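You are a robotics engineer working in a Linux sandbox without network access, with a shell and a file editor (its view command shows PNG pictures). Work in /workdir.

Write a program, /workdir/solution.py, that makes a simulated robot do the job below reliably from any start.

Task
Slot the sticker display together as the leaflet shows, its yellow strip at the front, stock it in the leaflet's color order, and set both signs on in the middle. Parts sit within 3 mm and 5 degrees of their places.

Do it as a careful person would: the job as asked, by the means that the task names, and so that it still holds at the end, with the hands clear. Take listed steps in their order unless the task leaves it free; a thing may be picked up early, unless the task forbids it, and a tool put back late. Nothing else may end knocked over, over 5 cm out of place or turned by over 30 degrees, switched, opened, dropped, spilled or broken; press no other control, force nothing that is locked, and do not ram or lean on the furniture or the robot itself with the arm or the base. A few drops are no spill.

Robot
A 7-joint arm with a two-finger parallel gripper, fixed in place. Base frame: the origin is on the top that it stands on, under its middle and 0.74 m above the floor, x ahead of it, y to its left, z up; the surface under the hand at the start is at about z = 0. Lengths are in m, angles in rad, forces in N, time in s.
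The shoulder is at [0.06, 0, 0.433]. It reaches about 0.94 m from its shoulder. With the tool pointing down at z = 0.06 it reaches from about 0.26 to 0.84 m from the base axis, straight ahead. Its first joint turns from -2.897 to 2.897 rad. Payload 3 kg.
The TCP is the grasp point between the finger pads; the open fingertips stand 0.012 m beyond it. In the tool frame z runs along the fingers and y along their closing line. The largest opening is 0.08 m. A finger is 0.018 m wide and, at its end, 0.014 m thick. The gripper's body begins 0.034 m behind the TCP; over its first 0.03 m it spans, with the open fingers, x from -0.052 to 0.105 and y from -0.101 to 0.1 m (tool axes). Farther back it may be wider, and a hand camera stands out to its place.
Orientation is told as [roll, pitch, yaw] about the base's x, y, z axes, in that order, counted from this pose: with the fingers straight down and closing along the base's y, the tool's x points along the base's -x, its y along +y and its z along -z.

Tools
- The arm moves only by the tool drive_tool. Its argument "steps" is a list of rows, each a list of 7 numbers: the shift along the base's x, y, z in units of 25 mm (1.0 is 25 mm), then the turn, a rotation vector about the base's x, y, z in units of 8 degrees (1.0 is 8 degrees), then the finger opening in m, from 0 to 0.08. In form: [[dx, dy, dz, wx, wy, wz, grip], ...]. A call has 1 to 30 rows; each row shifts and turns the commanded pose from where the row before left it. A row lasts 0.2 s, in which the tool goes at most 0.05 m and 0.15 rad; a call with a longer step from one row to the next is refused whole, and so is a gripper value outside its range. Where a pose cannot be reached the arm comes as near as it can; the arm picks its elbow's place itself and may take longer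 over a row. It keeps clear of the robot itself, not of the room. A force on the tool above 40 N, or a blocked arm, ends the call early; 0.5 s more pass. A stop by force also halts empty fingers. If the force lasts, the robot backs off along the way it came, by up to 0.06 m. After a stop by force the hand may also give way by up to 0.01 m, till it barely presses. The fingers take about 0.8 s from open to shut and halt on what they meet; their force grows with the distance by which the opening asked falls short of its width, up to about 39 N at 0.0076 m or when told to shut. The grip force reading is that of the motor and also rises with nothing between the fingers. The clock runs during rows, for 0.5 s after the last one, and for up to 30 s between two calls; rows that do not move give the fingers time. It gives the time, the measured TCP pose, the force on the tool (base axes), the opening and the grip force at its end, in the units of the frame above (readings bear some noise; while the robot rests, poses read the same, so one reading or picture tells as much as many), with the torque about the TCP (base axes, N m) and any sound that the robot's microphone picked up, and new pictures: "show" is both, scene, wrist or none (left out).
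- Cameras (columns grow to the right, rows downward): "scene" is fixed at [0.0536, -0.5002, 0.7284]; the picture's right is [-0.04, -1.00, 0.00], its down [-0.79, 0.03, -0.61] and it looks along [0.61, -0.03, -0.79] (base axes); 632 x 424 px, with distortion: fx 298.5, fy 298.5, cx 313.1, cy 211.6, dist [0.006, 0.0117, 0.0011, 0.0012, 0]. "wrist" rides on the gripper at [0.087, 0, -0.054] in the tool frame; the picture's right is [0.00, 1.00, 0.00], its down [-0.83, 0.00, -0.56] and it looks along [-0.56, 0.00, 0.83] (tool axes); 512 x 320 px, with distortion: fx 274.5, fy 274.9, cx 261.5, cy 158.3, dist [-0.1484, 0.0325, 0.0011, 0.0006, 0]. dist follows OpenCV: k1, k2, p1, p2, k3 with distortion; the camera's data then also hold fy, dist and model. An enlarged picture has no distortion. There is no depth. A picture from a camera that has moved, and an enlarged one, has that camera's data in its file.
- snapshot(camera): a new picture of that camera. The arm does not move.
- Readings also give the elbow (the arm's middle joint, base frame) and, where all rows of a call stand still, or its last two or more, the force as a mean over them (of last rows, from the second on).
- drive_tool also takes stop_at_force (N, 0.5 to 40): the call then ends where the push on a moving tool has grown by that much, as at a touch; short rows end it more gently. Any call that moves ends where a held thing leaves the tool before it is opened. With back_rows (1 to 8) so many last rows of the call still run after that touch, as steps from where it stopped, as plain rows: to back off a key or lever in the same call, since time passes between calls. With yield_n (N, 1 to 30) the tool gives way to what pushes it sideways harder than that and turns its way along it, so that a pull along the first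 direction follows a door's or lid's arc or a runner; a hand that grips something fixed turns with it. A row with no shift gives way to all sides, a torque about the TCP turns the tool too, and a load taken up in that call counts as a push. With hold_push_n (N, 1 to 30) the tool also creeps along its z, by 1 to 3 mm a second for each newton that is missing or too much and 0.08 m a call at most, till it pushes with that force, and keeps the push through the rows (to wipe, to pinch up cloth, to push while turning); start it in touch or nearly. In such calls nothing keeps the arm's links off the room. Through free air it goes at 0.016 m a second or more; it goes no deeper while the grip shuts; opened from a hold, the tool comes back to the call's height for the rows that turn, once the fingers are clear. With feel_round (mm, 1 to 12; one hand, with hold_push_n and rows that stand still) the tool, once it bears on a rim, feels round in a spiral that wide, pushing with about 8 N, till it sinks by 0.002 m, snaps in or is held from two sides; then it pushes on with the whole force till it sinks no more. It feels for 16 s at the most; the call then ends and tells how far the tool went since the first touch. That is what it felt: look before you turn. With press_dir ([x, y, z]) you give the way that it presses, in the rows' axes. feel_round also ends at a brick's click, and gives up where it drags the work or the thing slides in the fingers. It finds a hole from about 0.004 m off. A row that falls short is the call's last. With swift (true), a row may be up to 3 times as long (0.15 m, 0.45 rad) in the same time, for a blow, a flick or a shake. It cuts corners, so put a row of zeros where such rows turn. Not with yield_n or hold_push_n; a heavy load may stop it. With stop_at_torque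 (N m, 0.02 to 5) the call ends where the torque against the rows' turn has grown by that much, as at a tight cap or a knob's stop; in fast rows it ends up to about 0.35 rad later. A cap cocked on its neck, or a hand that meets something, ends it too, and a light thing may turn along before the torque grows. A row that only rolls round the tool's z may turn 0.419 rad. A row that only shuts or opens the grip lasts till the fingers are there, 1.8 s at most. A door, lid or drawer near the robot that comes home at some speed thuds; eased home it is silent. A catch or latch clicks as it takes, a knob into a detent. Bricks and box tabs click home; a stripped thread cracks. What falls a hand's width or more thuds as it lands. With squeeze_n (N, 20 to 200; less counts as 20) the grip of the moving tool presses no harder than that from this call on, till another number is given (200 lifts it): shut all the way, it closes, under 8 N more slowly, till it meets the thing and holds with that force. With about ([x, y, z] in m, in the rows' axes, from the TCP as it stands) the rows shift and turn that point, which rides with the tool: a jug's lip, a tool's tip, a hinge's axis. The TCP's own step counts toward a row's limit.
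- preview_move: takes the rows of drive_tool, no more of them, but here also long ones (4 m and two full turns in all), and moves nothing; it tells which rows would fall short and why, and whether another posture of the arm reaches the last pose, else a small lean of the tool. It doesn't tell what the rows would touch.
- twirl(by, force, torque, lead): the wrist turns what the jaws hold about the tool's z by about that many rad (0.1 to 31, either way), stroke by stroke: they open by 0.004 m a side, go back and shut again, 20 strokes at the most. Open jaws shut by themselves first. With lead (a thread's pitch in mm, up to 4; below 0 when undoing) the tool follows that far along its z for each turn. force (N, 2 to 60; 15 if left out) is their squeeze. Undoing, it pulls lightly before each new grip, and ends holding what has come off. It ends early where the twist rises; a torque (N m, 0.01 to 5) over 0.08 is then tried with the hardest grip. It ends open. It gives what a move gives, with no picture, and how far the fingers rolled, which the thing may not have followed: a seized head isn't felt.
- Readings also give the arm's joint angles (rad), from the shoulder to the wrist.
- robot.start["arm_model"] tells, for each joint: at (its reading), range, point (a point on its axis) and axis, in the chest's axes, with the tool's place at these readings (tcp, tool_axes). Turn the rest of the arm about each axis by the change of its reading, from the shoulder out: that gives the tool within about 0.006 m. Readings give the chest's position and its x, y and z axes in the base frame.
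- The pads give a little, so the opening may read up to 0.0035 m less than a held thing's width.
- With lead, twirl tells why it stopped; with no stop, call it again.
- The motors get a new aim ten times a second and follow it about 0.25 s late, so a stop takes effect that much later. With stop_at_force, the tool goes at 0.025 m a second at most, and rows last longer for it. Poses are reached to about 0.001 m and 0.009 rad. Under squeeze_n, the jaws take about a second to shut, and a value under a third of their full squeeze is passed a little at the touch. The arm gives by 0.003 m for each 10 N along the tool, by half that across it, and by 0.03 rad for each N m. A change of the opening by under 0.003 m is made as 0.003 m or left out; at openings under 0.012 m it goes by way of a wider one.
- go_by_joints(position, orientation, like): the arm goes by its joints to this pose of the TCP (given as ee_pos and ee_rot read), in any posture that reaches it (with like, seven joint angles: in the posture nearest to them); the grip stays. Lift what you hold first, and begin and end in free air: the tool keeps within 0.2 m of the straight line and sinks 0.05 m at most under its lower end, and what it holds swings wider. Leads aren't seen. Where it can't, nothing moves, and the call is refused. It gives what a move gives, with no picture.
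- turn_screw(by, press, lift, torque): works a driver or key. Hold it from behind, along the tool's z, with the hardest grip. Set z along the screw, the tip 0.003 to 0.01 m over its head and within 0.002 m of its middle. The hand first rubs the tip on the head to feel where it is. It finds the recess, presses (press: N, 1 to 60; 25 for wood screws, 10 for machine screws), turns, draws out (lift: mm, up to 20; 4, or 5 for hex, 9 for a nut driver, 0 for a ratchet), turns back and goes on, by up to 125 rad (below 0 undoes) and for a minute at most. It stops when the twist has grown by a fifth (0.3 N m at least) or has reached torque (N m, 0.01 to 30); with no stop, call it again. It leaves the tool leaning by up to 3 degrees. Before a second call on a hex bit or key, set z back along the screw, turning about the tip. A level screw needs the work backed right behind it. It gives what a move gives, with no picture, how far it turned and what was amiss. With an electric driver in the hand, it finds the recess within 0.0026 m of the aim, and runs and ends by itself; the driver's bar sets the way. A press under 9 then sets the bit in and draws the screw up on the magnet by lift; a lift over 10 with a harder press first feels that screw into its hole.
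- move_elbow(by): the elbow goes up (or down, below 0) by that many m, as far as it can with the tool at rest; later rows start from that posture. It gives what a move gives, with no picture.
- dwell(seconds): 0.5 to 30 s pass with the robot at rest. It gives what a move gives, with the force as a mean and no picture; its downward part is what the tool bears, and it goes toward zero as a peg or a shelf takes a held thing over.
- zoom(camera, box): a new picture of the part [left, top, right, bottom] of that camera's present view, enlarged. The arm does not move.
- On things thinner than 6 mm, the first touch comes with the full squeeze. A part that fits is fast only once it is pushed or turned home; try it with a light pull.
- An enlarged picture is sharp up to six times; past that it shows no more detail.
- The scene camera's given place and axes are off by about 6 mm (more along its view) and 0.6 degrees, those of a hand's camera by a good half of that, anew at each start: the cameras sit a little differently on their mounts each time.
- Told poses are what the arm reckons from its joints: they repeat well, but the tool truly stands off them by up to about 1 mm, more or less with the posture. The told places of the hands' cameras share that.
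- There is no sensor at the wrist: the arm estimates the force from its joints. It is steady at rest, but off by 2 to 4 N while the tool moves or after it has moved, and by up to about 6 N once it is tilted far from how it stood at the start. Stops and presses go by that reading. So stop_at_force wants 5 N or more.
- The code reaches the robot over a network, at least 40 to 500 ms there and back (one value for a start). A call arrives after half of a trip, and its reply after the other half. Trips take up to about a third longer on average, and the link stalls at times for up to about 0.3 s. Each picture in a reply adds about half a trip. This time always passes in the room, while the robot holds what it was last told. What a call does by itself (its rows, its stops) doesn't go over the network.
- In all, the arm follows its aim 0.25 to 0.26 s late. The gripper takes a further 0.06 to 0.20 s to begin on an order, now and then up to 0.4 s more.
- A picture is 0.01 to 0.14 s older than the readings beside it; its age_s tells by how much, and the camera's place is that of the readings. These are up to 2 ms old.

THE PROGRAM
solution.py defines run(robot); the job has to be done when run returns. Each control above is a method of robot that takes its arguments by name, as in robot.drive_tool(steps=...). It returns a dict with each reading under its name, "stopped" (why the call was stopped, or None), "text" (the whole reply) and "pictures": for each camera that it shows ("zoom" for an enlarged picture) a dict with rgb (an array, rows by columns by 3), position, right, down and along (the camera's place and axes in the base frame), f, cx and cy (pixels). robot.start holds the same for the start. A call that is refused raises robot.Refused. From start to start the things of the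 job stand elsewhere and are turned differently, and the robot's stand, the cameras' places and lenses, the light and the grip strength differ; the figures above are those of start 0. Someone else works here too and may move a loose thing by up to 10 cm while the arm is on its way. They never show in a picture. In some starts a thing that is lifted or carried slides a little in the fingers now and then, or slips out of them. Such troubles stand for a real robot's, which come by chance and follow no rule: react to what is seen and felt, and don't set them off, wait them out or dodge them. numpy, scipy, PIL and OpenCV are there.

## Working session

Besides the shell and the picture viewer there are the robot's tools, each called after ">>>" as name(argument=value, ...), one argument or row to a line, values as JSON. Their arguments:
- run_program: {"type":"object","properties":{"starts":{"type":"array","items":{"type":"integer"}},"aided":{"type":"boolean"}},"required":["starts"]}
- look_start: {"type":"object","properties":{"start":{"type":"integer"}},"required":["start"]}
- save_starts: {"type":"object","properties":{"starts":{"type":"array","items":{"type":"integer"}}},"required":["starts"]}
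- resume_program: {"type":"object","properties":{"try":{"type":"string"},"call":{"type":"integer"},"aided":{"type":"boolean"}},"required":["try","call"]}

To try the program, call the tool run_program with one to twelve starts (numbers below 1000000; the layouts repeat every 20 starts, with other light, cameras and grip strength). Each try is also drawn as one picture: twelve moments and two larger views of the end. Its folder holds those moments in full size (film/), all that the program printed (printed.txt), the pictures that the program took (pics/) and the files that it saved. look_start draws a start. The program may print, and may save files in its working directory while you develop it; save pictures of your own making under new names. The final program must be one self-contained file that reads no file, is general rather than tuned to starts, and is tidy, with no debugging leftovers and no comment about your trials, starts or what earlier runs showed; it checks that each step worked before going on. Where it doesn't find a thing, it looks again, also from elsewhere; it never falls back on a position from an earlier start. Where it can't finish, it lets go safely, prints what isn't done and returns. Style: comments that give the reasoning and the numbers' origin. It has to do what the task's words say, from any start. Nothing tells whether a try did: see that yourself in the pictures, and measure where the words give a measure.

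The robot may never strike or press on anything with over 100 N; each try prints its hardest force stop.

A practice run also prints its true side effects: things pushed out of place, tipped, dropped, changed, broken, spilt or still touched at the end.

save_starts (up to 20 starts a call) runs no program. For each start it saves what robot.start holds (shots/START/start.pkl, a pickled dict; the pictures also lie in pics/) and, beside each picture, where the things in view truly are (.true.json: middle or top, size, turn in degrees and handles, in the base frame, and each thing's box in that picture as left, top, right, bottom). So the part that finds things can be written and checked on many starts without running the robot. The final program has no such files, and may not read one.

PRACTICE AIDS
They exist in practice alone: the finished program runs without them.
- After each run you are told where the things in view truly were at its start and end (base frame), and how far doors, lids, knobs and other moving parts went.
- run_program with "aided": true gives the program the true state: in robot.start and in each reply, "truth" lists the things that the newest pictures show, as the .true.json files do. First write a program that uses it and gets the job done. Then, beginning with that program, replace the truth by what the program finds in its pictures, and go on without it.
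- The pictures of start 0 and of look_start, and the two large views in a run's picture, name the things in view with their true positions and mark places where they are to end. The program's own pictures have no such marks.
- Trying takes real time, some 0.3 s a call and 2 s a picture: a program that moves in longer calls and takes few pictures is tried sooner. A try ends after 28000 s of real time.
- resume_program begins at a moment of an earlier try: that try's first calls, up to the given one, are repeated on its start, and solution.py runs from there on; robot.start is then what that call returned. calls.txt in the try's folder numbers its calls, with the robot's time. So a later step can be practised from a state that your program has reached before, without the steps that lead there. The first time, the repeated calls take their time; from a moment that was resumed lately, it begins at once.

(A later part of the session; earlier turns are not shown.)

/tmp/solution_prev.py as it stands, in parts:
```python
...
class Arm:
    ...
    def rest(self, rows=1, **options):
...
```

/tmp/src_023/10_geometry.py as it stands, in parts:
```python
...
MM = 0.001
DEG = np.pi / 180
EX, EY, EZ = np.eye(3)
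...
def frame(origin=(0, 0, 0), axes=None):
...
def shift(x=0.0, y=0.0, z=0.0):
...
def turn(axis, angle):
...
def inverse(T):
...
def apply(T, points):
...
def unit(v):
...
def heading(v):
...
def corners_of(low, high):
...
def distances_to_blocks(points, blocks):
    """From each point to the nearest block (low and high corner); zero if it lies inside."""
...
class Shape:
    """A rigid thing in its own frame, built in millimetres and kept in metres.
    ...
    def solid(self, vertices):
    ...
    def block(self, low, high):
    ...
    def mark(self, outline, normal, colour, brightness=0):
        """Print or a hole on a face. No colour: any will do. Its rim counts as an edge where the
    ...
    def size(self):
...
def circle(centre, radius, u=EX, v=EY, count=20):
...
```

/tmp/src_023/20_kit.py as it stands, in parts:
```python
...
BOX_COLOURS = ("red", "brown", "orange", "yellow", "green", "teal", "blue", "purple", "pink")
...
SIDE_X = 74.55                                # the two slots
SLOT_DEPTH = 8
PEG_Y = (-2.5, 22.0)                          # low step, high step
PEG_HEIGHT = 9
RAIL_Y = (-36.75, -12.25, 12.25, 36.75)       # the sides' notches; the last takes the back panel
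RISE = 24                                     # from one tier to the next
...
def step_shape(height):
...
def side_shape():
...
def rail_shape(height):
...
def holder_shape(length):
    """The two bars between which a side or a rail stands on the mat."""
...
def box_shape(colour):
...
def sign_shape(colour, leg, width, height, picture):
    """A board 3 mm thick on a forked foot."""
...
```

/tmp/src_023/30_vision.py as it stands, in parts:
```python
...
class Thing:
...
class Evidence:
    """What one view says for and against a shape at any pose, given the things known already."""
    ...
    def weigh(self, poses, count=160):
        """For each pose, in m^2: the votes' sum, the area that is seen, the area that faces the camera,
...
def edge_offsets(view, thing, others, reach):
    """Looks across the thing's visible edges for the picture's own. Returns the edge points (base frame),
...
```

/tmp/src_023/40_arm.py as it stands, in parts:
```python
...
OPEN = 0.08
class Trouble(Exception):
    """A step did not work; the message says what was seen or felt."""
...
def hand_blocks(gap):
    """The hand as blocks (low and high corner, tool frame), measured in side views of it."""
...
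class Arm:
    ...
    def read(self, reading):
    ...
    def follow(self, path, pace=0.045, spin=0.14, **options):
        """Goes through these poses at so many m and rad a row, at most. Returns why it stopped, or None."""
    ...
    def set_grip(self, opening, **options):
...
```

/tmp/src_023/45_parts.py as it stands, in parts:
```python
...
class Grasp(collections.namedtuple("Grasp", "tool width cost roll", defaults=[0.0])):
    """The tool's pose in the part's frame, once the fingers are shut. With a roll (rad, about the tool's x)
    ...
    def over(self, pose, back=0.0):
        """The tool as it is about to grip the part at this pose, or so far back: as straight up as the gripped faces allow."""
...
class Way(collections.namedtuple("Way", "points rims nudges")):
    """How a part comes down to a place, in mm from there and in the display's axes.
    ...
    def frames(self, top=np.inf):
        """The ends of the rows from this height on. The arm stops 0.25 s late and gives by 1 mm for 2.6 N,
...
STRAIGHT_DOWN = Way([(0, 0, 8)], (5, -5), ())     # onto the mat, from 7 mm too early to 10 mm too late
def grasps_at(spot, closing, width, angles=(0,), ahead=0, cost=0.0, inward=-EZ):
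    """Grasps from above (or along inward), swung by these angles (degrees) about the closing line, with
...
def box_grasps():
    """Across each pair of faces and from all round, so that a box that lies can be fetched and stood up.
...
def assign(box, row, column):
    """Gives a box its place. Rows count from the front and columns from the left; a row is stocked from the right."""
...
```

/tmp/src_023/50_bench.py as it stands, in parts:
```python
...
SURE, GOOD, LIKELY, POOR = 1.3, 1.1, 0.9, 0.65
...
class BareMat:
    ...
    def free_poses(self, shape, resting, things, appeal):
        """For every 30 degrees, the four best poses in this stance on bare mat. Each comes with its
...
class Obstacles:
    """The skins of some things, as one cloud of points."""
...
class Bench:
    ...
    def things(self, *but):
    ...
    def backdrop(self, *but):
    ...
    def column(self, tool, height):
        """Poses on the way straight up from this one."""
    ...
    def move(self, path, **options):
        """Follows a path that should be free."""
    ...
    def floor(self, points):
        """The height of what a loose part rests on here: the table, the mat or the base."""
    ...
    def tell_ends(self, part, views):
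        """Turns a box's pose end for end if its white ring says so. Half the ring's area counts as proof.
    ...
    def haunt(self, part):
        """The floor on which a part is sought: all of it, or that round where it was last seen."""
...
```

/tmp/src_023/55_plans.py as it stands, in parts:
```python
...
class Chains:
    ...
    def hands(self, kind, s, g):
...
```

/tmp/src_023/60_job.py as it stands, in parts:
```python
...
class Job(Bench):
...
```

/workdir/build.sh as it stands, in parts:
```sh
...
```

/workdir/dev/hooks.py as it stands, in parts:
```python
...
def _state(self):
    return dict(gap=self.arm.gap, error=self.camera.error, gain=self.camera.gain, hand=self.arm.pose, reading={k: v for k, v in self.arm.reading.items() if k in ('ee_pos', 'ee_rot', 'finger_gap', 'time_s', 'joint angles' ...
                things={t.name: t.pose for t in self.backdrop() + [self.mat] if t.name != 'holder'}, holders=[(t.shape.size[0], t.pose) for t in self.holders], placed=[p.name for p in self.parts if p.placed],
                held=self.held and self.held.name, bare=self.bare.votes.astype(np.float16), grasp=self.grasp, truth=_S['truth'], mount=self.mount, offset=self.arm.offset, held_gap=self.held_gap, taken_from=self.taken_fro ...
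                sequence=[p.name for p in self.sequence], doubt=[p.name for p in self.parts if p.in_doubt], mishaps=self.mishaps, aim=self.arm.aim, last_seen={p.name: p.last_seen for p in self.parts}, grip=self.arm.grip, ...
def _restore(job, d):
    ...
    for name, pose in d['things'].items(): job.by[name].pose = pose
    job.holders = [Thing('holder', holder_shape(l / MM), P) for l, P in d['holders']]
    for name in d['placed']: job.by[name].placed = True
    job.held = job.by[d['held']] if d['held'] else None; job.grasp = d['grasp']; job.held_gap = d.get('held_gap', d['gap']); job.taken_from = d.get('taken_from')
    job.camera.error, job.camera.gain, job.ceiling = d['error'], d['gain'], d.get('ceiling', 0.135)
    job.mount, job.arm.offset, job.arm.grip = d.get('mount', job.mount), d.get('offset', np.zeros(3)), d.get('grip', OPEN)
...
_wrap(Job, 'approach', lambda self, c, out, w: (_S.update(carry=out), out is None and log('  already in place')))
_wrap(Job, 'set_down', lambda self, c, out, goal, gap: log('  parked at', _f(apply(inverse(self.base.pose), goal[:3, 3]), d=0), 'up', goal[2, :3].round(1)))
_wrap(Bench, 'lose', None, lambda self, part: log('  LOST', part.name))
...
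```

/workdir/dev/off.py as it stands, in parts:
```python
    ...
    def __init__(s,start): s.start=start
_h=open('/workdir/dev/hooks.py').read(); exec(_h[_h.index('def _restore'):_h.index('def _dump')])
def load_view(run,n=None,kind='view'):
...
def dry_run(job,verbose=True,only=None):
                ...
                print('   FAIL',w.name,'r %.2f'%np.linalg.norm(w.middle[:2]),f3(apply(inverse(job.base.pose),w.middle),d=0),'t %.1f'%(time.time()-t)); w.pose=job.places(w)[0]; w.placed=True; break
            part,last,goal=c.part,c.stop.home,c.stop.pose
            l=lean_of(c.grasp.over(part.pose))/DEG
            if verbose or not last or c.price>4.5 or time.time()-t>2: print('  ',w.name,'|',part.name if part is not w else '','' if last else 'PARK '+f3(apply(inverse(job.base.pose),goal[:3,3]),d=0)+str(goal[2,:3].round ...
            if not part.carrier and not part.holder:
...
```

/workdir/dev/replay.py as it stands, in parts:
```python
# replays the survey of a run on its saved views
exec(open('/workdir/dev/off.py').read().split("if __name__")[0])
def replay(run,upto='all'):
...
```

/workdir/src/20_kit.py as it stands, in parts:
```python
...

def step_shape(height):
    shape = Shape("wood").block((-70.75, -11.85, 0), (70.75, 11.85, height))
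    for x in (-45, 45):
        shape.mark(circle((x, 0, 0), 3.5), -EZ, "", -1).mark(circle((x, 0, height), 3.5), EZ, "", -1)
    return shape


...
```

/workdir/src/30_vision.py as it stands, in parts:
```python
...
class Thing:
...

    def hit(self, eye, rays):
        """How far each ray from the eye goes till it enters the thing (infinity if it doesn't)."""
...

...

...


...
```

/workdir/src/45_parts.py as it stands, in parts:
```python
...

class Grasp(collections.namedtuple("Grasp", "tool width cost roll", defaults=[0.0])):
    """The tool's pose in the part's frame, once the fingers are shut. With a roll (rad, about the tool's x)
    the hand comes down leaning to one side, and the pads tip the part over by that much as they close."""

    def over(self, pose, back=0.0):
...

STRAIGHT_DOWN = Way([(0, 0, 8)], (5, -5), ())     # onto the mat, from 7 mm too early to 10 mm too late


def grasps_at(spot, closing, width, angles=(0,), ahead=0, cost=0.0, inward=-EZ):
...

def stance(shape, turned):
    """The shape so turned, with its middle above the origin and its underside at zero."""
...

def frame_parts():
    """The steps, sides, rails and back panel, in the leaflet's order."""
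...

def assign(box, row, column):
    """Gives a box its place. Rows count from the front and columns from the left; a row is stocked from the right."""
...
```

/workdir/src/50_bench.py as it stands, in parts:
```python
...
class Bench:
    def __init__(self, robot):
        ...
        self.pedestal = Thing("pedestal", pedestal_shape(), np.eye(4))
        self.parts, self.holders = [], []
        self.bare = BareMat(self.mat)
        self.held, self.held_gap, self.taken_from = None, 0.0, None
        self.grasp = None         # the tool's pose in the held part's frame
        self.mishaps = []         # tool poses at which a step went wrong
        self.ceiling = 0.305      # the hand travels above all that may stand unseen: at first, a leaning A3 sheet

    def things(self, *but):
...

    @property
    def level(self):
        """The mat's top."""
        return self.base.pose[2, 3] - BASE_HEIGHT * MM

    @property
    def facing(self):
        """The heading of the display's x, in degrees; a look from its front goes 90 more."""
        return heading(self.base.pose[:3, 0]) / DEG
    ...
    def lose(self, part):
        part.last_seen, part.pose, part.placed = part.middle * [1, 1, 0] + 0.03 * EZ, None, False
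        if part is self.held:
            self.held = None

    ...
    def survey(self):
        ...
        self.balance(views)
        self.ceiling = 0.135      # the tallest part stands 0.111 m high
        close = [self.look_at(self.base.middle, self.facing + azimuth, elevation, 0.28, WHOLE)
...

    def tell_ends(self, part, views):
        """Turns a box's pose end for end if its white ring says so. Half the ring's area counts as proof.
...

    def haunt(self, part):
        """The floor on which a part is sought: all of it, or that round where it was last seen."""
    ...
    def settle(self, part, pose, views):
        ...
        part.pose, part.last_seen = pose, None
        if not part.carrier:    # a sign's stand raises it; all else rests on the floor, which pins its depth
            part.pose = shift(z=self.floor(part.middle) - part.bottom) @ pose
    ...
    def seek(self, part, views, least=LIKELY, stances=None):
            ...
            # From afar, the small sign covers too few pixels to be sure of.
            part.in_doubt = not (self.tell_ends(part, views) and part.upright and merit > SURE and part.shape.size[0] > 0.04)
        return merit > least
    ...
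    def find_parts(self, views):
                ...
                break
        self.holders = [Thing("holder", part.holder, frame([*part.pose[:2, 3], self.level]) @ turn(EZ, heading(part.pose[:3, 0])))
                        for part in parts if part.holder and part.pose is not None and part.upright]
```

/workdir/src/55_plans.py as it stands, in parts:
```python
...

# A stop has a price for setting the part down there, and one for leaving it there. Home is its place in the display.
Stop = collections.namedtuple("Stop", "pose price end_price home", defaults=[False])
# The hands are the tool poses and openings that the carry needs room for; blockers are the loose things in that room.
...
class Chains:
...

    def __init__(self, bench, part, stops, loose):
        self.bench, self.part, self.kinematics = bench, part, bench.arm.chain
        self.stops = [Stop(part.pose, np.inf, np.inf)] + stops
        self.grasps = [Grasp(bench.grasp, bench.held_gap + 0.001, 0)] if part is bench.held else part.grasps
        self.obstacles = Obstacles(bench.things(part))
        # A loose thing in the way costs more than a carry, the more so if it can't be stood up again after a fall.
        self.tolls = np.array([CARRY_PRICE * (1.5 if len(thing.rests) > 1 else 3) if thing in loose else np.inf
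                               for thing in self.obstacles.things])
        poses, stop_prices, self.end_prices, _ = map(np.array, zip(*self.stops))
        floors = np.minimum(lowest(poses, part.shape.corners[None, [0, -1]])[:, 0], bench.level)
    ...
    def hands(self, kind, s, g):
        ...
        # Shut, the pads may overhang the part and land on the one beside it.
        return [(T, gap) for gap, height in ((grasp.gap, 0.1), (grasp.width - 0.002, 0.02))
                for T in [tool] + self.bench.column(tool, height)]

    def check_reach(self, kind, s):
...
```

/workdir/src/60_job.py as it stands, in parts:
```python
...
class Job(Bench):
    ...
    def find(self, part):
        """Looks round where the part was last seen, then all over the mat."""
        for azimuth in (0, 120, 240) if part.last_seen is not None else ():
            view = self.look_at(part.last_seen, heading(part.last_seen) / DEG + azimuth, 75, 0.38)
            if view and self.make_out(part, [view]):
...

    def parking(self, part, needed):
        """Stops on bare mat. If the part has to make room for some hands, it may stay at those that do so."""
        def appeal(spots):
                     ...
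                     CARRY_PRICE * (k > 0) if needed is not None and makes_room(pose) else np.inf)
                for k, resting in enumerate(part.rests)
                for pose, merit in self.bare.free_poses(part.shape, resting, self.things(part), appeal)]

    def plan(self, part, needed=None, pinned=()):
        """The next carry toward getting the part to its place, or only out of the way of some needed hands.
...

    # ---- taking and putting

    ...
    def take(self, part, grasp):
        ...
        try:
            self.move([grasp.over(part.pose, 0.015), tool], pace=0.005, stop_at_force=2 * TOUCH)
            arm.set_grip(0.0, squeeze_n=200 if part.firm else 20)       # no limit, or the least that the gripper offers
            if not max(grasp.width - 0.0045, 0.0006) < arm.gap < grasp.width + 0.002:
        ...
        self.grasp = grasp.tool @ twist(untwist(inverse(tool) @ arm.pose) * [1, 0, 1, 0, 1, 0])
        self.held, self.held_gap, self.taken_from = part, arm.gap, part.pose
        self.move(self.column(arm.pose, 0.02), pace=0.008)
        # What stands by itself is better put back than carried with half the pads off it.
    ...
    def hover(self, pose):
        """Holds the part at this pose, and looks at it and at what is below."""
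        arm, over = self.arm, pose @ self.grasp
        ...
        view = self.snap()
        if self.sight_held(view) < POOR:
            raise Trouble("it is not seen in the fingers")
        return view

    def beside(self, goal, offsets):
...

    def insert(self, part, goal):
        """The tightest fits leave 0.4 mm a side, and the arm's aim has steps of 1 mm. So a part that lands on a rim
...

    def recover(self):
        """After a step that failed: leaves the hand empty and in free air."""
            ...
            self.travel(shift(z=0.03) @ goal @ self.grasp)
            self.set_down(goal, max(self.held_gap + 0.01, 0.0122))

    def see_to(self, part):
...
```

View /workdir/v/a.png

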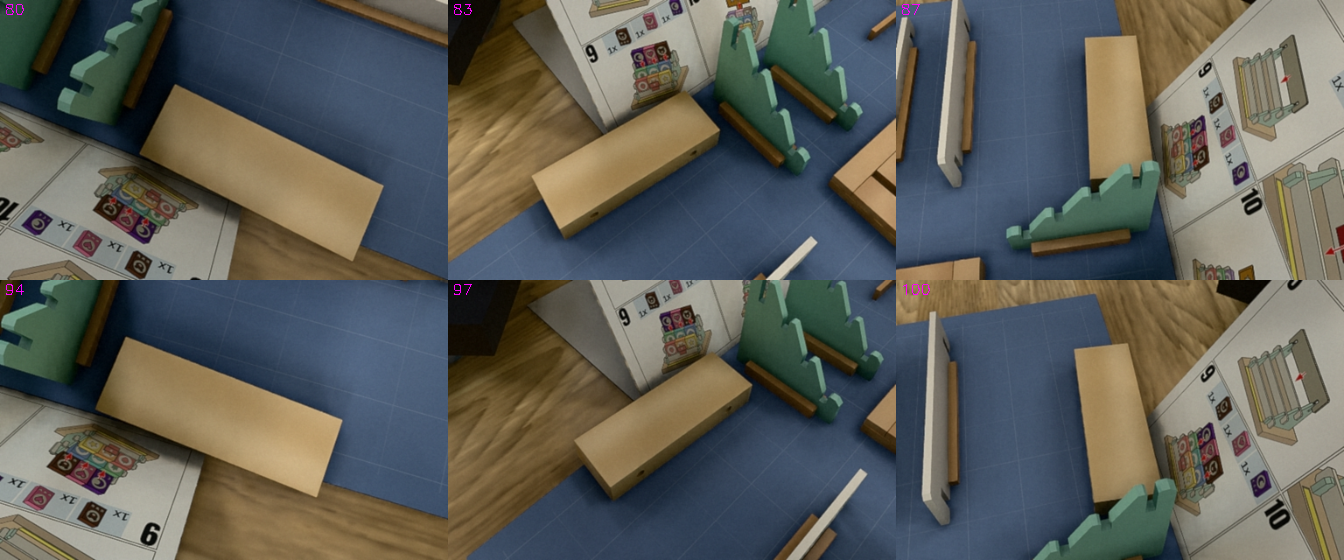

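```bash
cd /workdir && cat dev/ed.py
cat > /tmp/e1.py <<'EOF'
exec(open('/workdir/dev/ed.py').read())
# ---- kit
sub(K,'''def step_shape(height):
    shape = Shape("wood").block((-70.75, -11.85, 0), (70.75, 11.85, height))
    for x in (-45, 45):
        shape.mark(circle((x, 0, 0), 3.5), -EZ, "", -1).mark(circle((x, 0, height), 3.5), EZ, "", -1)
    return shape
''','''def step_shape(height, holes_only=False):
    ends = (-70.75, -11.85, 0), (70.75, 11.85, height)
    shape = Shape("wood").solid(corners_of(*ends)) if holes_only else Shape("wood").block(*ends)
    for x in (-45, 45):
        shape.mark(circle((x, 0, 0), 3.5), -EZ, "", -1).mark(circle((x, 0, height), 3.5), EZ, "", -1)
    return shape
''')
# ---- parts
sub(P,'''class Grasp(collections.namedtuple("Grasp", "tool width cost roll", defaults=[0.0])):
    """The tool's pose in the part's frame, once the fingers are shut. With a roll (rad, about the tool's x)
    the hand comes down leaning to one side, and the pads tip the part over by that much as they close."""
''','''class Grasp(collections.namedtuple("Grasp", "tool width cost roll face", defaults=[0.0, None])):
    """The tool's pose in the part's frame, once the fingers are shut.

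    roll (rad, about the tool's x): the hand comes down leaning to one side, and the pads tip the part
    over by that much as they close. face: of a plate that is held by its edges, the normal toward the hand.
    """

    def leaving(self, pose):
        """The shift that takes the open fingertips off the edges of a plate at this pose."""
        return np.eye(4) if self.face is None else frame(0.015 * pose[:3, :3] @ self.face)
''')
sub(P,'''STRAIGHT_DOWN = Way([(0, 0, 8)], (5, -5), ())     # onto the mat, from 7 mm too early to 10 mm too late
''','''STRAIGHT_DOWN = Way([(0, 0, 8)], (5, -5), ())     # onto the mat, from 7 mm too early to 10 mm too late
INTO_HOLDER = Way([(0, 0, 15)], [10], np.outer((1.2, 2.4, 3.6, 4.8), EY))     # it has 1.8 mm to spare
''')
cut(P,'def stance(shape, turned):','def frame_parts():','''def dip(angle):
    """How far (mm) the fingertips' lowest corner is under the TCP, with the hand swung by so many degrees."""
    return 12 * np.cos(angle * DEG) + 9 * abs(np.sin(angle * DEG))


def clear_of(shape, grasps):
    """Those grasps that keep the hand's body off the part."""
    return [grasp for grasp in grasps
            if distances_to_blocks(apply(inverse(grasp.tool), shape.skin), hand_blocks(grasp.width)[8:]).min() > 0.003]


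def along_top(shape, height, width, offsets, angles=(0,), ahead=0):
    """Grasps across a part's top edge, the fingertips as deep as with the upright TCP at this height."""
    return clear_of(shape, [grasp for x, angle in itertools.product(offsets, angles) for grasp in grasps_at(
        x * EX + (height - 12 + dip(angle)) * EZ, EY, width, [angle], ahead, abs(x) / 50)])


def by_edges(shape, spots, closing, width, angles=(0, -25, 25, -45, 45)):
    """Grasps for a part that has fallen on its face, at these x and z: the fingertips 15 mm deep, or 0.8 mm
    off the floor. The angles count toward the part's top, or else toward its right end. Swung by 45 degrees
    one way as it picks and the other way as it puts, the hand turns the part through a right angle."""
    grasps, thickness = [], shape.size[1] / MM
    for face, (x, z), angle in itertools.product((EY, -EY), spots, angles):
        spot = x * EX + z * EZ + face * (max(0.8, thickness - 15) - thickness / 2 + dip(angle))
        swing = angle * np.cross(closing, face).sum()
        grasps += [grasp._replace(face=face if thickness < 15 else None) for grasp in grasps_at(
            spot, closing, width, [swing], cost=0.5 + np.linalg.norm(spot - shape.middle / MM) / 100, inward=-face)]
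    return clear_of(shape, grasps)


def rough_grasps(part, floor):
    """For a part that leans on something: level grasps across it, wherever it is narrow enough."""
    points, grasps = apply(part.pose, part.shape.skin) / MM, []
    for along in unit(part.pose[:3, :3].T * [1, 1, 0])[abs(part.pose[2, :3]) < 0.7]:
        closing, stations = np.cross(EZ, along), points @ along
        for station, angle in itertools.product(np.arange(stations.min() + 9, stations.max() - 8, 12), (0, -25, 25)):
            slab = points[abs(stations - station) < 9]
            sides = slab[np.argsort(slab @ closing)[[0, -1]]]
            tips = max(sides[:, 2].min() - 4, floor / MM + 0.8)
            spot = station * along + (sides @ closing).mean() * closing + (tips + dip(angle)) * EZ
            grasps += grasps_at(spot, closing, np.ptp(sides @ closing), [angle], cost=abs(station - stations.mean()) / 50)
    return clear_of(part.shape, [grasp._replace(tool=inverse(part.pose) @ grasp.tool) for grasp in grasps if grasp.gap < OPEN])


def stance(shape, turned):
    """The shape so turned, with its middle above the origin and its underside at zero."""
    return shift(*-apply(turned, shape.middle)[:2], -apply(turned, shape.vertices)[:, 2].min()) @ turned


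UPRIGHT, ON_HEAD = np.eye(4), turn(EX, np.pi)
ON_FACE, ON_END = ([turn(axis, np.pi / 2), turn(-axis, np.pi / 2)] for axis in (EX, EY))


class Part(Thing):
    """A piece of the kit.

    place: where it ends, in the display's frame (mm). turns: the ways round that it may sit there (degrees).
    holder: what it first stands in. firm: whether it bears the gripper's full squeeze.
    """

    def __init__(self, name, shape, grasps, place=None, way=None, turns=(0, 180), holder=None, firm=False):
        super().__init__(name, shape)
        self.grasps, self.place, self.way, self.turns, self.firm = grasps, place, way, turns, firm
        self.holder = holder and Thing("holder", holder)
        self.falls = [ON_FACE[0], ON_END[0]]    # how else it may come to rest, but for what looks alike
        self.rests = [UPRIGHT, *ON_FACE]        # how it may be set down on its way
        self.may_lie = False    # whether to reckon with those falls
        self.twin = None        # turns it into a pose that only its print, notches or holes tell from its own
        self.holes = None       # a shape of those holes alone
        self.bother = 3         # what it costs, in carries, to move it out of the way
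        self.carrier = None     # the rail that a sign sits on
        self.in_doubt = False   # whether it needs a close look before it is gripped
        self.placed = False
        self.last_seen = None   # where it was when it was lost from sight

    @property
    def upright(self):
        return self.pose[2, 2] > 0.99

    @property
    def stances(self):
        return [stance(self.shape, turned) for turned in [UPRIGHT] + self.falls * self.may_lie]

    def turned_over(self, axis, angle):
        return frame(self.shape.middle) @ turn(axis, angle * DEG) @ frame(-self.shape.middle)


''')
cut(P,'def frame_parts():','def assign(box, row, column):','''NUDGES = (0.6 * EY, 0.6 * EX, 1.2 * EY, 1.2 * EX)


def step(name, tier):
    """One that has fallen on its face is stood on its end first, and from there laid on its holes."""
    height = RISE * (tier + 1)
    shape, offsets = step_shape(height), (0, -15, 15, -30, 30, -45, 45)
    grasps = along_top(shape, height - 3, 23.7, offsets, (-45, *range(-40, 41, 10), 45))
    # Between the robot's slab and the leaflet, a step may leave the hand no room unless that leans aside.
    grasps += [grasp._replace(roll=roll * DEG, cost=grasp.cost + 1 + abs(roll) / 10) for roll in (-20, -12, 12, 20)
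               for grasp in along_top(shape, height - 3, 23.7, (0, -20, 20, -40, 40), range(-30, 31, 15))]
    grasps += by_edges(shape, [(x, height / 2) for x in (0, -30, 30, -58, 58)], EZ, height)
    way = Way([(0, 3 * tier, RISE + 4), (0, 3 * tier, PEG_HEIGHT + 5), (0, 0, PEG_HEIGHT + 3)], [PEG_HEIGHT], NUDGES)
    part = Part(name, shape, grasps, (0, PEG_Y[tier], 0), way, firm=True)
    part.rests += ON_END
    if not tier:        # it is square in section
        part.twin, part.holes = part.turned_over(EX, 90), step_shape(height, holes_only=True)
    return part


def side(name, sign):
    """It is gripped in its tall half, as low as the hand's body allows over the top. A push on its far end
    would swivel it between the pads, so it dips its back corner into the slot first (by 2.5 mm, at 3 degrees),
    and the slot then guides the rest."""
    shape, grasps = side_shape(), grasps_at(22 * EX + 76 * EZ, EY, 6)
    for tier in (1, 2, 3):      # if it has fallen: between a riser and the back edge
        riser = RAIL_Y[tier] - 8
        grasps += by_edges(shape, [((riser + 50) / 2, 19 + RISE * tier)], EX, 50 - riser)
    way = Way([(3 * sign, -1.5, SLOT_DEPTH + 2 * RISE + 6, -3), (3 * sign, -1.5, 16, -3), (0, -1.5, 14, -3),
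               (0, -1.5, 8.5, -3), (0, 0.3, 6.5, -3), (0, 0.3, 3)], (SLOT_DEPTH + 2.5, 5),
              (0.6 * EX, 1.2 * EX, 1.2 * EY, 1.8 * EX))
    part = Part(name, shape, grasps, (sign * SIDE_X, 0, -SLOT_DEPTH), way, [90], holder_shape(70), True)
    part.falls = ON_FACE
    return part


def rail(name, tier):
    """The fingertips stay over its holder (10 mm high). Off the middle, the camera sees its near end.
    One that has fallen on its face is stood on its end in a holder, and taken from there by its upper corner."""
    height, grip = (46, 42) if tier == 3 else (22, 24)
    shape = rail_shape(height)
    grasps = (along_top(shape, grip, 5, (0, -20, 20, -40, 40), range(-30, 31, 10), ahead=12)
              + along_top(shape, height - 2, 5, [-72], [-45]) + along_top(shape, height - 2, 5, [72], [45])
              + by_edges(shape, [(x, height / 2) for x in (0, -30, 30, -58, 58)], EZ, height))
    part = Part(name, shape, grasps, (0, RAIL_Y[tier], min(tier, 2) * RISE),
                Way([(0, 0, height + 4)], (height, height / 2), NUDGES), holder=holder_shape(118), firm=True)
    part.twin = part.turned_over(EY, 180)
    return part


def frame_parts():
    """In the leaflet's order."""
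    return [step("low step", 0), step("high step", 1), side("left side", -1), side("right side", 1),
            *map(rail, ("front rail", "middle rail", "rear rail", "back panel"), range(4))]


def signs():
    # The small sign is gripped by its ends: across it, the hand's body would meet the back panel.
    shape, swings, nudges = sign_shape("red", 10, 36, 31, (22.5, 10, 10)), range(-40, 41, 20), np.outer((0.5, 1, 1.5, 2), EY)
    grasps = (grasps_at(31 * EZ, EX, 36, swings) + grasps_at(35 * EZ, EX, 36, swings, cost=0.3)
              + grasps_at(35 * EZ, EY, 3, swings, cost=0.3) + by_edges(shape, [(0, 22)], EX, 36, (0, 45)))
    small = Part("small sign", shape, grasps, (0, RAIL_Y[0], 22 - 10), Way([(0, 0, 13)], [10], nudges))
    # If the header has fallen, only its foot fits between the fingers. Leaning, they just pass the board
    # as they pick it up, and just clear the mat as they stand it there.
    shape = sign_shape("amber", 16, 130, 81, (53, 94, 30))
    grasps = (along_top(shape, 76, 3, (0, -20, 20), range(-30, 31, 10))
              + by_edges(shape, [(0, 8)], EX, 30, [0]) + by_edges(shape, [(0, 15.5)], EX, 30, [45]))
    header = Part("header sign", shape, grasps, (0, RAIL_Y[3], 94 - 16), Way([(0, 2, 38), (0, 2, 21), (0, 0, 19)], [16], nudges))
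    return small, header


def boxes():
    grasps = box_grasps()
    stock = {colour: Part(colour + " box", box_shape(colour), grasps) for colour in BOX_COLOURS}
    for box in stock.values():
        box.may_lie, box.twin, box.bother = True, box.turned_over(EY, 180), 1.5
        box.rests += ON_END
    return stock


''')
sub(P,'UPRIGHT, ON_HEAD = np.eye(4), turn(EX, np.pi)\n','UPRIGHT = np.eye(4)\n')
# ---- bench
sub(B,'''        self.parts, self.holders = [], []
''','''        self.parts, self.holders = [], []
''')
sub(B,'''        self.held, self.held_gap, self.taken_from = None, 0.0, None
''','''        self.held, self.held_by, self.held_gap, self.taken_from = None, None, 0.0, None
''')
sub(B,'''        self.ceiling = 0.305      # the hand travels above all that may stand unseen: at first, a leaning A3 sheet
''','''        self.unseen = 0.305       # how high a thing may be that stands unseen: at first, a leaning A3 sheet
''')
sub(B,'''    @property
    def facing(self):''','''    @property
    def ceiling(self):
        """The hand travels above all that is loose."""
        return max([self.unseen] + [part.top + 0.02 for part in self.parts
                                    if not (part.pose is None or part.placed or part is self.held)])

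    @property
    def facing(self):''')
sub(B,'self.ceiling = 0.135      # the tallest','self.unseen = 0.135       # the tallest')
sub(V,'''    def hit(self, eye, rays):''','''    @property
    def top(self):
        return apply(self.pose, self.shape.corners)[:, 2].max()

    def hit(self, eye, rays):''')
sub(B,'''part.middle * [1, 1, 0] + 0.03 * EZ, None, False
''','''part.middle * [1, 1, 0] + 0.03 * EZ, None, False
        part.may_lie = True
''')
cut(B,'    def tell_ends(self, part, views):','    def haunt(self, part):','''    def tell_from_twin(self, part, views):
        """Turns a pose into its twin if the views say so. Returns whether they leave no doubt."""
        if part.twin is None or not part.may_lie:
            return True
        poses, others = np.array([part.pose, part.pose @ part.twin]), self.backdrop(part)
        if part.holes:      # proof is a quarter of their rims
            rims = [np.concatenate([edge_offsets(view, Thing("holes", part.holes, pose), others, 3)[2] for view in views])
                    for pose in poses]
            proofs = np.array([((abs(rim) < 2).sum() + 3) / (len(rim) + 10) for rim in rims]) / 0.25
        else:               # proof is half a box's white ring, or both of a rail's notches
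            proofs = sum(Evidence(view, part.shape, others).weigh(poses, 600)[0] for view in views) / (270 * MM ** 2)
        if np.ptp(proofs) > 1:
            part.pose = poses[proofs.argmax()]
        return np.ptp(proofs) > 1

''')
for path in (B,J):
    s=open(path).read().replace('self.tell_ends(','self.tell_from_twin('); open(path,'w').write(s)
sub(B,'''        if not part.carrier:    # a sign's stand raises it; all else rests on the floor, which pins its depth''','''        if not (part.carrier and part.upright):     # a stand may raise a sign; else the floor pins the depth''')
sub(B,'''        self.holders = [Thing("holder", part.holder, frame([*part.pose[:2, 3], self.level]) @ turn(EZ, heading(part.pose[:3, 0])))
                        for part in parts if part.holder and part.pose is not None and part.upright]
''','''        for part in parts:
            if part.holder and part.pose is not None:
                part.holder.pose = frame([*part.pose[:2, 3], self.level]) @ turn(EZ, heading(part.pose[:3, 0]))
                self.holders.append(part.holder)
''')
# ---- plans
sub(N,'''# A stop has a price for setting the part down there, and one for leaving it there. Home is its place in the display.
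Stop = collections.namedtuple("Stop", "pose price end_price home", defaults=[False])''','''# A stop has a price for setting the part down there, and one for leaving it there. Its kind is "home" (the part's
# place in the display), "mat", "holder" (on end in one) or "dump" (on the mat, but tilted as it was found).
Stop = collections.namedtuple("Stop", "pose price end_price kind", defaults=["mat"])''')
sub(N,'''    def __init__(self, bench, part, stops, loose):''','''    def __init__(self, bench, part, grasps, stops, loose):''')
sub(N,'''        self.grasps = [Grasp(bench.grasp, bench.held_gap + 0.001, 0)] if part is bench.held else part.grasps
        self.obstacles = Obstacles(bench.things(part))
        # A loose thing in the way costs more than a carry, the more so if it can't be stood up again after a fall.
        self.tolls = np.array([CARRY_PRICE * (1.5 if len(thing.rests) > 1 else 3) if thing in loose else np.inf
                               for thing in self.obstacles.things])
''','''        self.grasps, self.obstacles = grasps, Obstacles(bench.things(part))
        self.tolls = np.array([CARRY_PRICE * thing.bother if thing in loose else np.inf for thing in self.obstacles.things])
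''')
sub(N,'''        return [(T, gap) for gap, height in ((grasp.gap, 0.1), (grasp.width - 0.002, 0.02))
                for T in [tool] + self.bench.column(tool, height)]
''','''        off = grasp.leaving(self.stops[s].pose) @ tool
        return ([(T, grasp.gap) for T in [tool, off] + self.bench.column(off, 0.1)]
                + [(T, grasp.width - 0.002) for T in [tool] + self.bench.column(tool, 0.02)])
''')
# ---- job
sub(J,'''        """Looks round where the part was last seen, then all over the mat."""
''','''        """Looks round where the part was last seen, then all over the mat."""
        part.may_lie = True
''')
sub(J,'''    def parking(self, part, needed):
        """Stops on bare mat. If the part has to make room for some hands, it may stay at those that do so."""''','''    def parking(self, part, rests, needed):
        """Stops on bare mat. If the part has to make room for some hands, it may stay at those that do so."""''')
cut(J,'''                for k, resting in enumerate(part.rests)''','''    # ---- taking and putting''','''                for k, resting in enumerate(rests)
                for pose, merit in self.bare.free_poses(part.shape, stance(part.shape, resting), self.things(part), appeal)]

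    def in_holders(self, part):
        """Stops on end in the empty holders, for a fallen rail. It is put there at 5 degrees, so it leans a known way."""
        ends = [turn(EZ, yaw) @ turn(EY, 5 * DEG * side) @ turn(EZ, np.pi / 2) @ on_end
                for yaw in (-np.pi / 2, np.pi / 2) for side in (-1, 1) for on_end in ON_END]
        ends = [turn(EZ, yaw) @ turn(EX, 5 * DEG * side) @ on_end for yaw in (0, np.pi) for side in (-1, 1) for on_end in ON_END]
        foot = [stance(part.shape, end) for end in ends]
        return [Stop(other.holder.pose @ shift(y=-apply(T, part.shape.vertices)[apply(T, part.shape.vertices)[:, 2] < 0.002, 1].mean()) @ T, 0.5, np.inf, "holder")
                for other in self.parts if other.holder in self.holders and (other.placed or other is part) for T in foot]

    def plan(self, part, needed=None, pinned=()):
        """The next carry toward getting the part to its place, or only out of the way of some needed hands.
        It may be that of a neighbour that has to make room first. None if there is no way."""
        grasps = [self.held_by._replace(tool=self.grasp, width=self.held_gap + 0.001, roll=0)] if self.held else part.grasps
        stops = [Stop(place, 0, 0, "home") for place in self.places(part)] if needed is None else []
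        carry = stops and Chains(self, part, grasps, stops, []).first_carry()
        if carry and carry.price < 2 * CARRY_PRICE:     # no longer chain can be cheaper
            return carry
        stops += self.parking(part, [UPRIGHT] if part.upright else part.rests, needed)
        if part in self.structure[4:] and not part.upright and needed is None:
            stops += self.in_holders(part)
        carry = self.first_of_chain(part, grasps, stops, needed, pinned)
        if carry or part.upright or self.held:
            return carry
        # No grasp fits it squarely as it leans there. Let go on bare mat, it will lie flat.
        stops = [stop._replace(kind="dump") for stop in self.parking(part, [frame(axes=part.pose[:3, :3])], needed or [])]
        return self.first_of_chain(part, rough_grasps(part, self.floor(part.middle)), stops, needed, pinned)

    def first_of_chain(self, part, grasps, stops, needed, pinned):
        """Pinned parts stay where they are: they wait for this one, or can't be moved."""
        pinned = [*pinned, part]
        while grasps and stops:
            loose = [other for other in self.parts if not (other.placed or other in pinned or self.held or len(pinned) > 3)]
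            carry = Chains(self, part, grasps, stops, loose).first_carry()
            if not carry or not carry.blockers:
                return carry
            if first := self.plan(carry.blockers[0], (needed or []) + carry.hands, pinned):
                return first
            pinned.append(carry.blockers[0])
        return None

''')
cut(J,'''        ends = [turn(EZ, yaw) @ turn(EY, 5 * DEG * side)''','''    def plan(self, part''','''        poses = [turn(EZ, yaw) @ turn(EX, lean * DEG) @ stance(part.shape, on_end)
                 for yaw, lean, on_end in itertools.product((0, np.pi), (-5, 5), ON_END)]
        return [Stop(other.holder.pose @ pose, 0.5, np.inf, "holder") for other in self.parts for pose in poses
                if other.holder in self.holders and (other.placed or other is part)]

''')
sub(J,'''            self.move([grasp.over(part.pose, 0.015), tool], pace=0.005, stop_at_force=2 * TOUCH)
''','''            thin = grasp.face is not None
            self.move([grasp.over(part.pose, 0.015), shift(z=0.002 * thin) @ tool], pace=0.005, stop_at_force=2 * TOUCH)
            if thin:    # every millimetre of the pads counts, so the fingertips feel for the floor
                arm.follow([shift(z=-0.003) @ tool], pace=0.001, stop_at_force=TOUCH)
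''')
sub(J,'''        self.held, self.held_gap, self.taken_from = part, arm.gap, part.pose
''','''        self.held, self.held_by, self.held_gap, self.taken_from = part, grasp, arm.gap, part.pose
''')
sub(J,'''        """Holds the part at this pose, and looks at it and at what is below."""''','''        """Holds the part at this pose. Returns a view of what is below, and whether it shows the part for certain."""''')
sub(J,'''        if self.sight_held(view) < POOR:
            raise Trouble("it is not seen in the fingers")
        return view
''','''        return view, self.sight_held(view) > POOR
''')
cut(J,'    def insert(self, part, goal):','    def recover(self):','''    def work_in(self, goal, way):
        """The tightest fits leave 0.4 mm a side, and the arm's aim has steps of 1 mm. So a part that lands on a rim
        is tried a little to one side. Returns how far it stayed above the goal: at first, and in the end."""
        aside, nudges = np.zeros(3), [sign * nudge for nudge in way.nudges for sign in (1, -1)]
        first = height = self.lower(goal, way)
        # A stop where there is no rim may be the force reading's own doing.
        tries = [aside] * int(min(abs(height / MM - rim) for rim in way.rims) > 2.5) + nudges
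        while height > SEATED and tries:
            before, nudge = height, tries.pop(0)
            height = self.lower(goal, way, aside + nudge, height)
            if height < before - 0.003:     # past one rim, on to the next
                aside, tries = aside + nudge, list(nudges)
        return first, height

    def insert(self, part, goal):
        """Brings the held part home, with a new look before each round of tries. Returns whether it went straight in."""
        seat = inverse(self.base.pose) @ goal
        for attempt in range(3):
            view, seen = self.hover(self.beside(self.base.pose @ seat, shift(z=0.012) @ part.way.frames()[0]))
            if not seen:
                raise Trouble("it is not seen in the fingers")
            if self.sight_display(view):
                first, last = self.work_in(self.nearest_place(part), part.way)
                if last <= SEATED:
                    return abs(first) < 0.0015 and not attempt
        self.mishaps.append(self.base.pose @ seat @ self.grasp)
        raise Trouble(f"the {part.name} does not go in")

    def set_down(self, goal, gap, way=STRAIGHT_DOWN):
        """Lowers the held part to a pose on the floor. It settles there, however it sat in the fingers."""
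        part = self.held
        if not len(way.nudges):
            self.lower(goal, way)
        elif self.work_in(goal, way)[1] > SEATED:
            self.mishaps.append(goal @ self.grasp)
            raise Trouble("it does not go into the holder")
        self.let_go(gap)
        part.pose = goal

    def let_go(self, gap):
        leaving, self.held = self.held_by.leaving(self.held.pose), None
        self.arm.set_grip(gap)
        off = leaving @ self.arm.commanded
        self.move([off] + self.column(off, 0.06), pace=0.015)

    def advance(self, wanted):
        """One carry toward getting this part into its place."""
        carry = self.approach(wanted)
        if carry is None:
            wanted.placed = True
            return
        part, grasp, goal, kind = carry.part, carry.grasp, carry.stop.pose, carry.stop.kind
        self.close_in(part, grasp)
        self.take(part, grasp)
        if kind == "home":
            went_well = self.insert(part, goal)
            self.let_go(grasp.gap)
            part.placed = self.confirm(part, went_well)
        else:
            view, seen = self.hover(shift(z=0.03) @ goal)
            self.notice(view)
            self.set_down(goal, grasp.gap, INTO_HOLDER if kind == "holder" else STRAIGHT_DOWN)
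            part.in_doubt = kind != "mat" or not seen

''')
sub(J,'''            self.set_down(goal, max(self.held_gap + 0.01, 0.0122))
''','''            self.held.in_doubt = True
            self.set_down(goal, max(self.held_gap + 0.01, 0.0122))
''')
H='/workdir/dev/hooks.py'
sub(H,"holders=[(t.shape.size[0], t.pose) for t in self.holders]","holders=[(t.shape.size[0], t.pose) for t in self.holders], owners={p.name: p.holder.pose for p in self.parts if p.holder in self.holders}, may_lie=[p.name for p in self.parts if p.may_lie], held_by=self.held_by and tuple(self.held_by)")
sub(H,"ceiling=self.ceiling","ceiling=self.unseen")
sub(H,"job.ceiling = d['error']","job.unseen = d['error']")
sub(H,"""    job.holders = [Thing('holder', holder_shape(l / MM), P) for l, P in d['holders']]
""","""    job.holders = []
    owners = d.get('owners') or {p.name: P for p, (l, P) in zip(sorted([p for p in job.parts if p.holder], key=lambda part: -len(part.shape.specks) * part.shape.speck_area), d['holders'])}
    for n, P in owners.items(): job.by[n].holder.pose = P; job.holders.append(job.by[n].holder)
    for n in d.get('may_lie', []): job.by[n].may_lie = True
    job.held_by = d.get('held_by') and Grasp(*d['held_by'])
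""")
sub(H,"lambda self, c, out, goal, gap: log('  parked at'","lambda self, c, out, goal, *a: log('  parked at'")
sub('/workdir/dev/off.py',"c.stop.home,","c.stop.kind=='home',")
sub('/workdir/dev/off.py',"'' if last else 'PARK '","'' if last else c.stop.kind.upper()")
EOF
python /tmp/e1.py && ./build.sh
```

```text
def sub(path, old, new, count=1):
    s=open(path).read()
    assert s.count(old)>=1, (path, old[:60])
    assert count!=1 or s.count(old)==1, ('many', path, old[:60])
    open(path,'w').write(s.replace(old,new))
def cut(path, start, end, new):
    s=open(path).read(); i=s.index(start); j=s.index(end,i) if end else len(s)
    open(path,'w').write(s[:i]+new+s[j:])
G,K,V,A,P,B,N,J=['/workdir/src/'+f+'.py' for f in ('10_geometry','20_kit','30_vision','40_arm','45_parts','50_bench','55_plans','60_job')]
2422 solution.py
```

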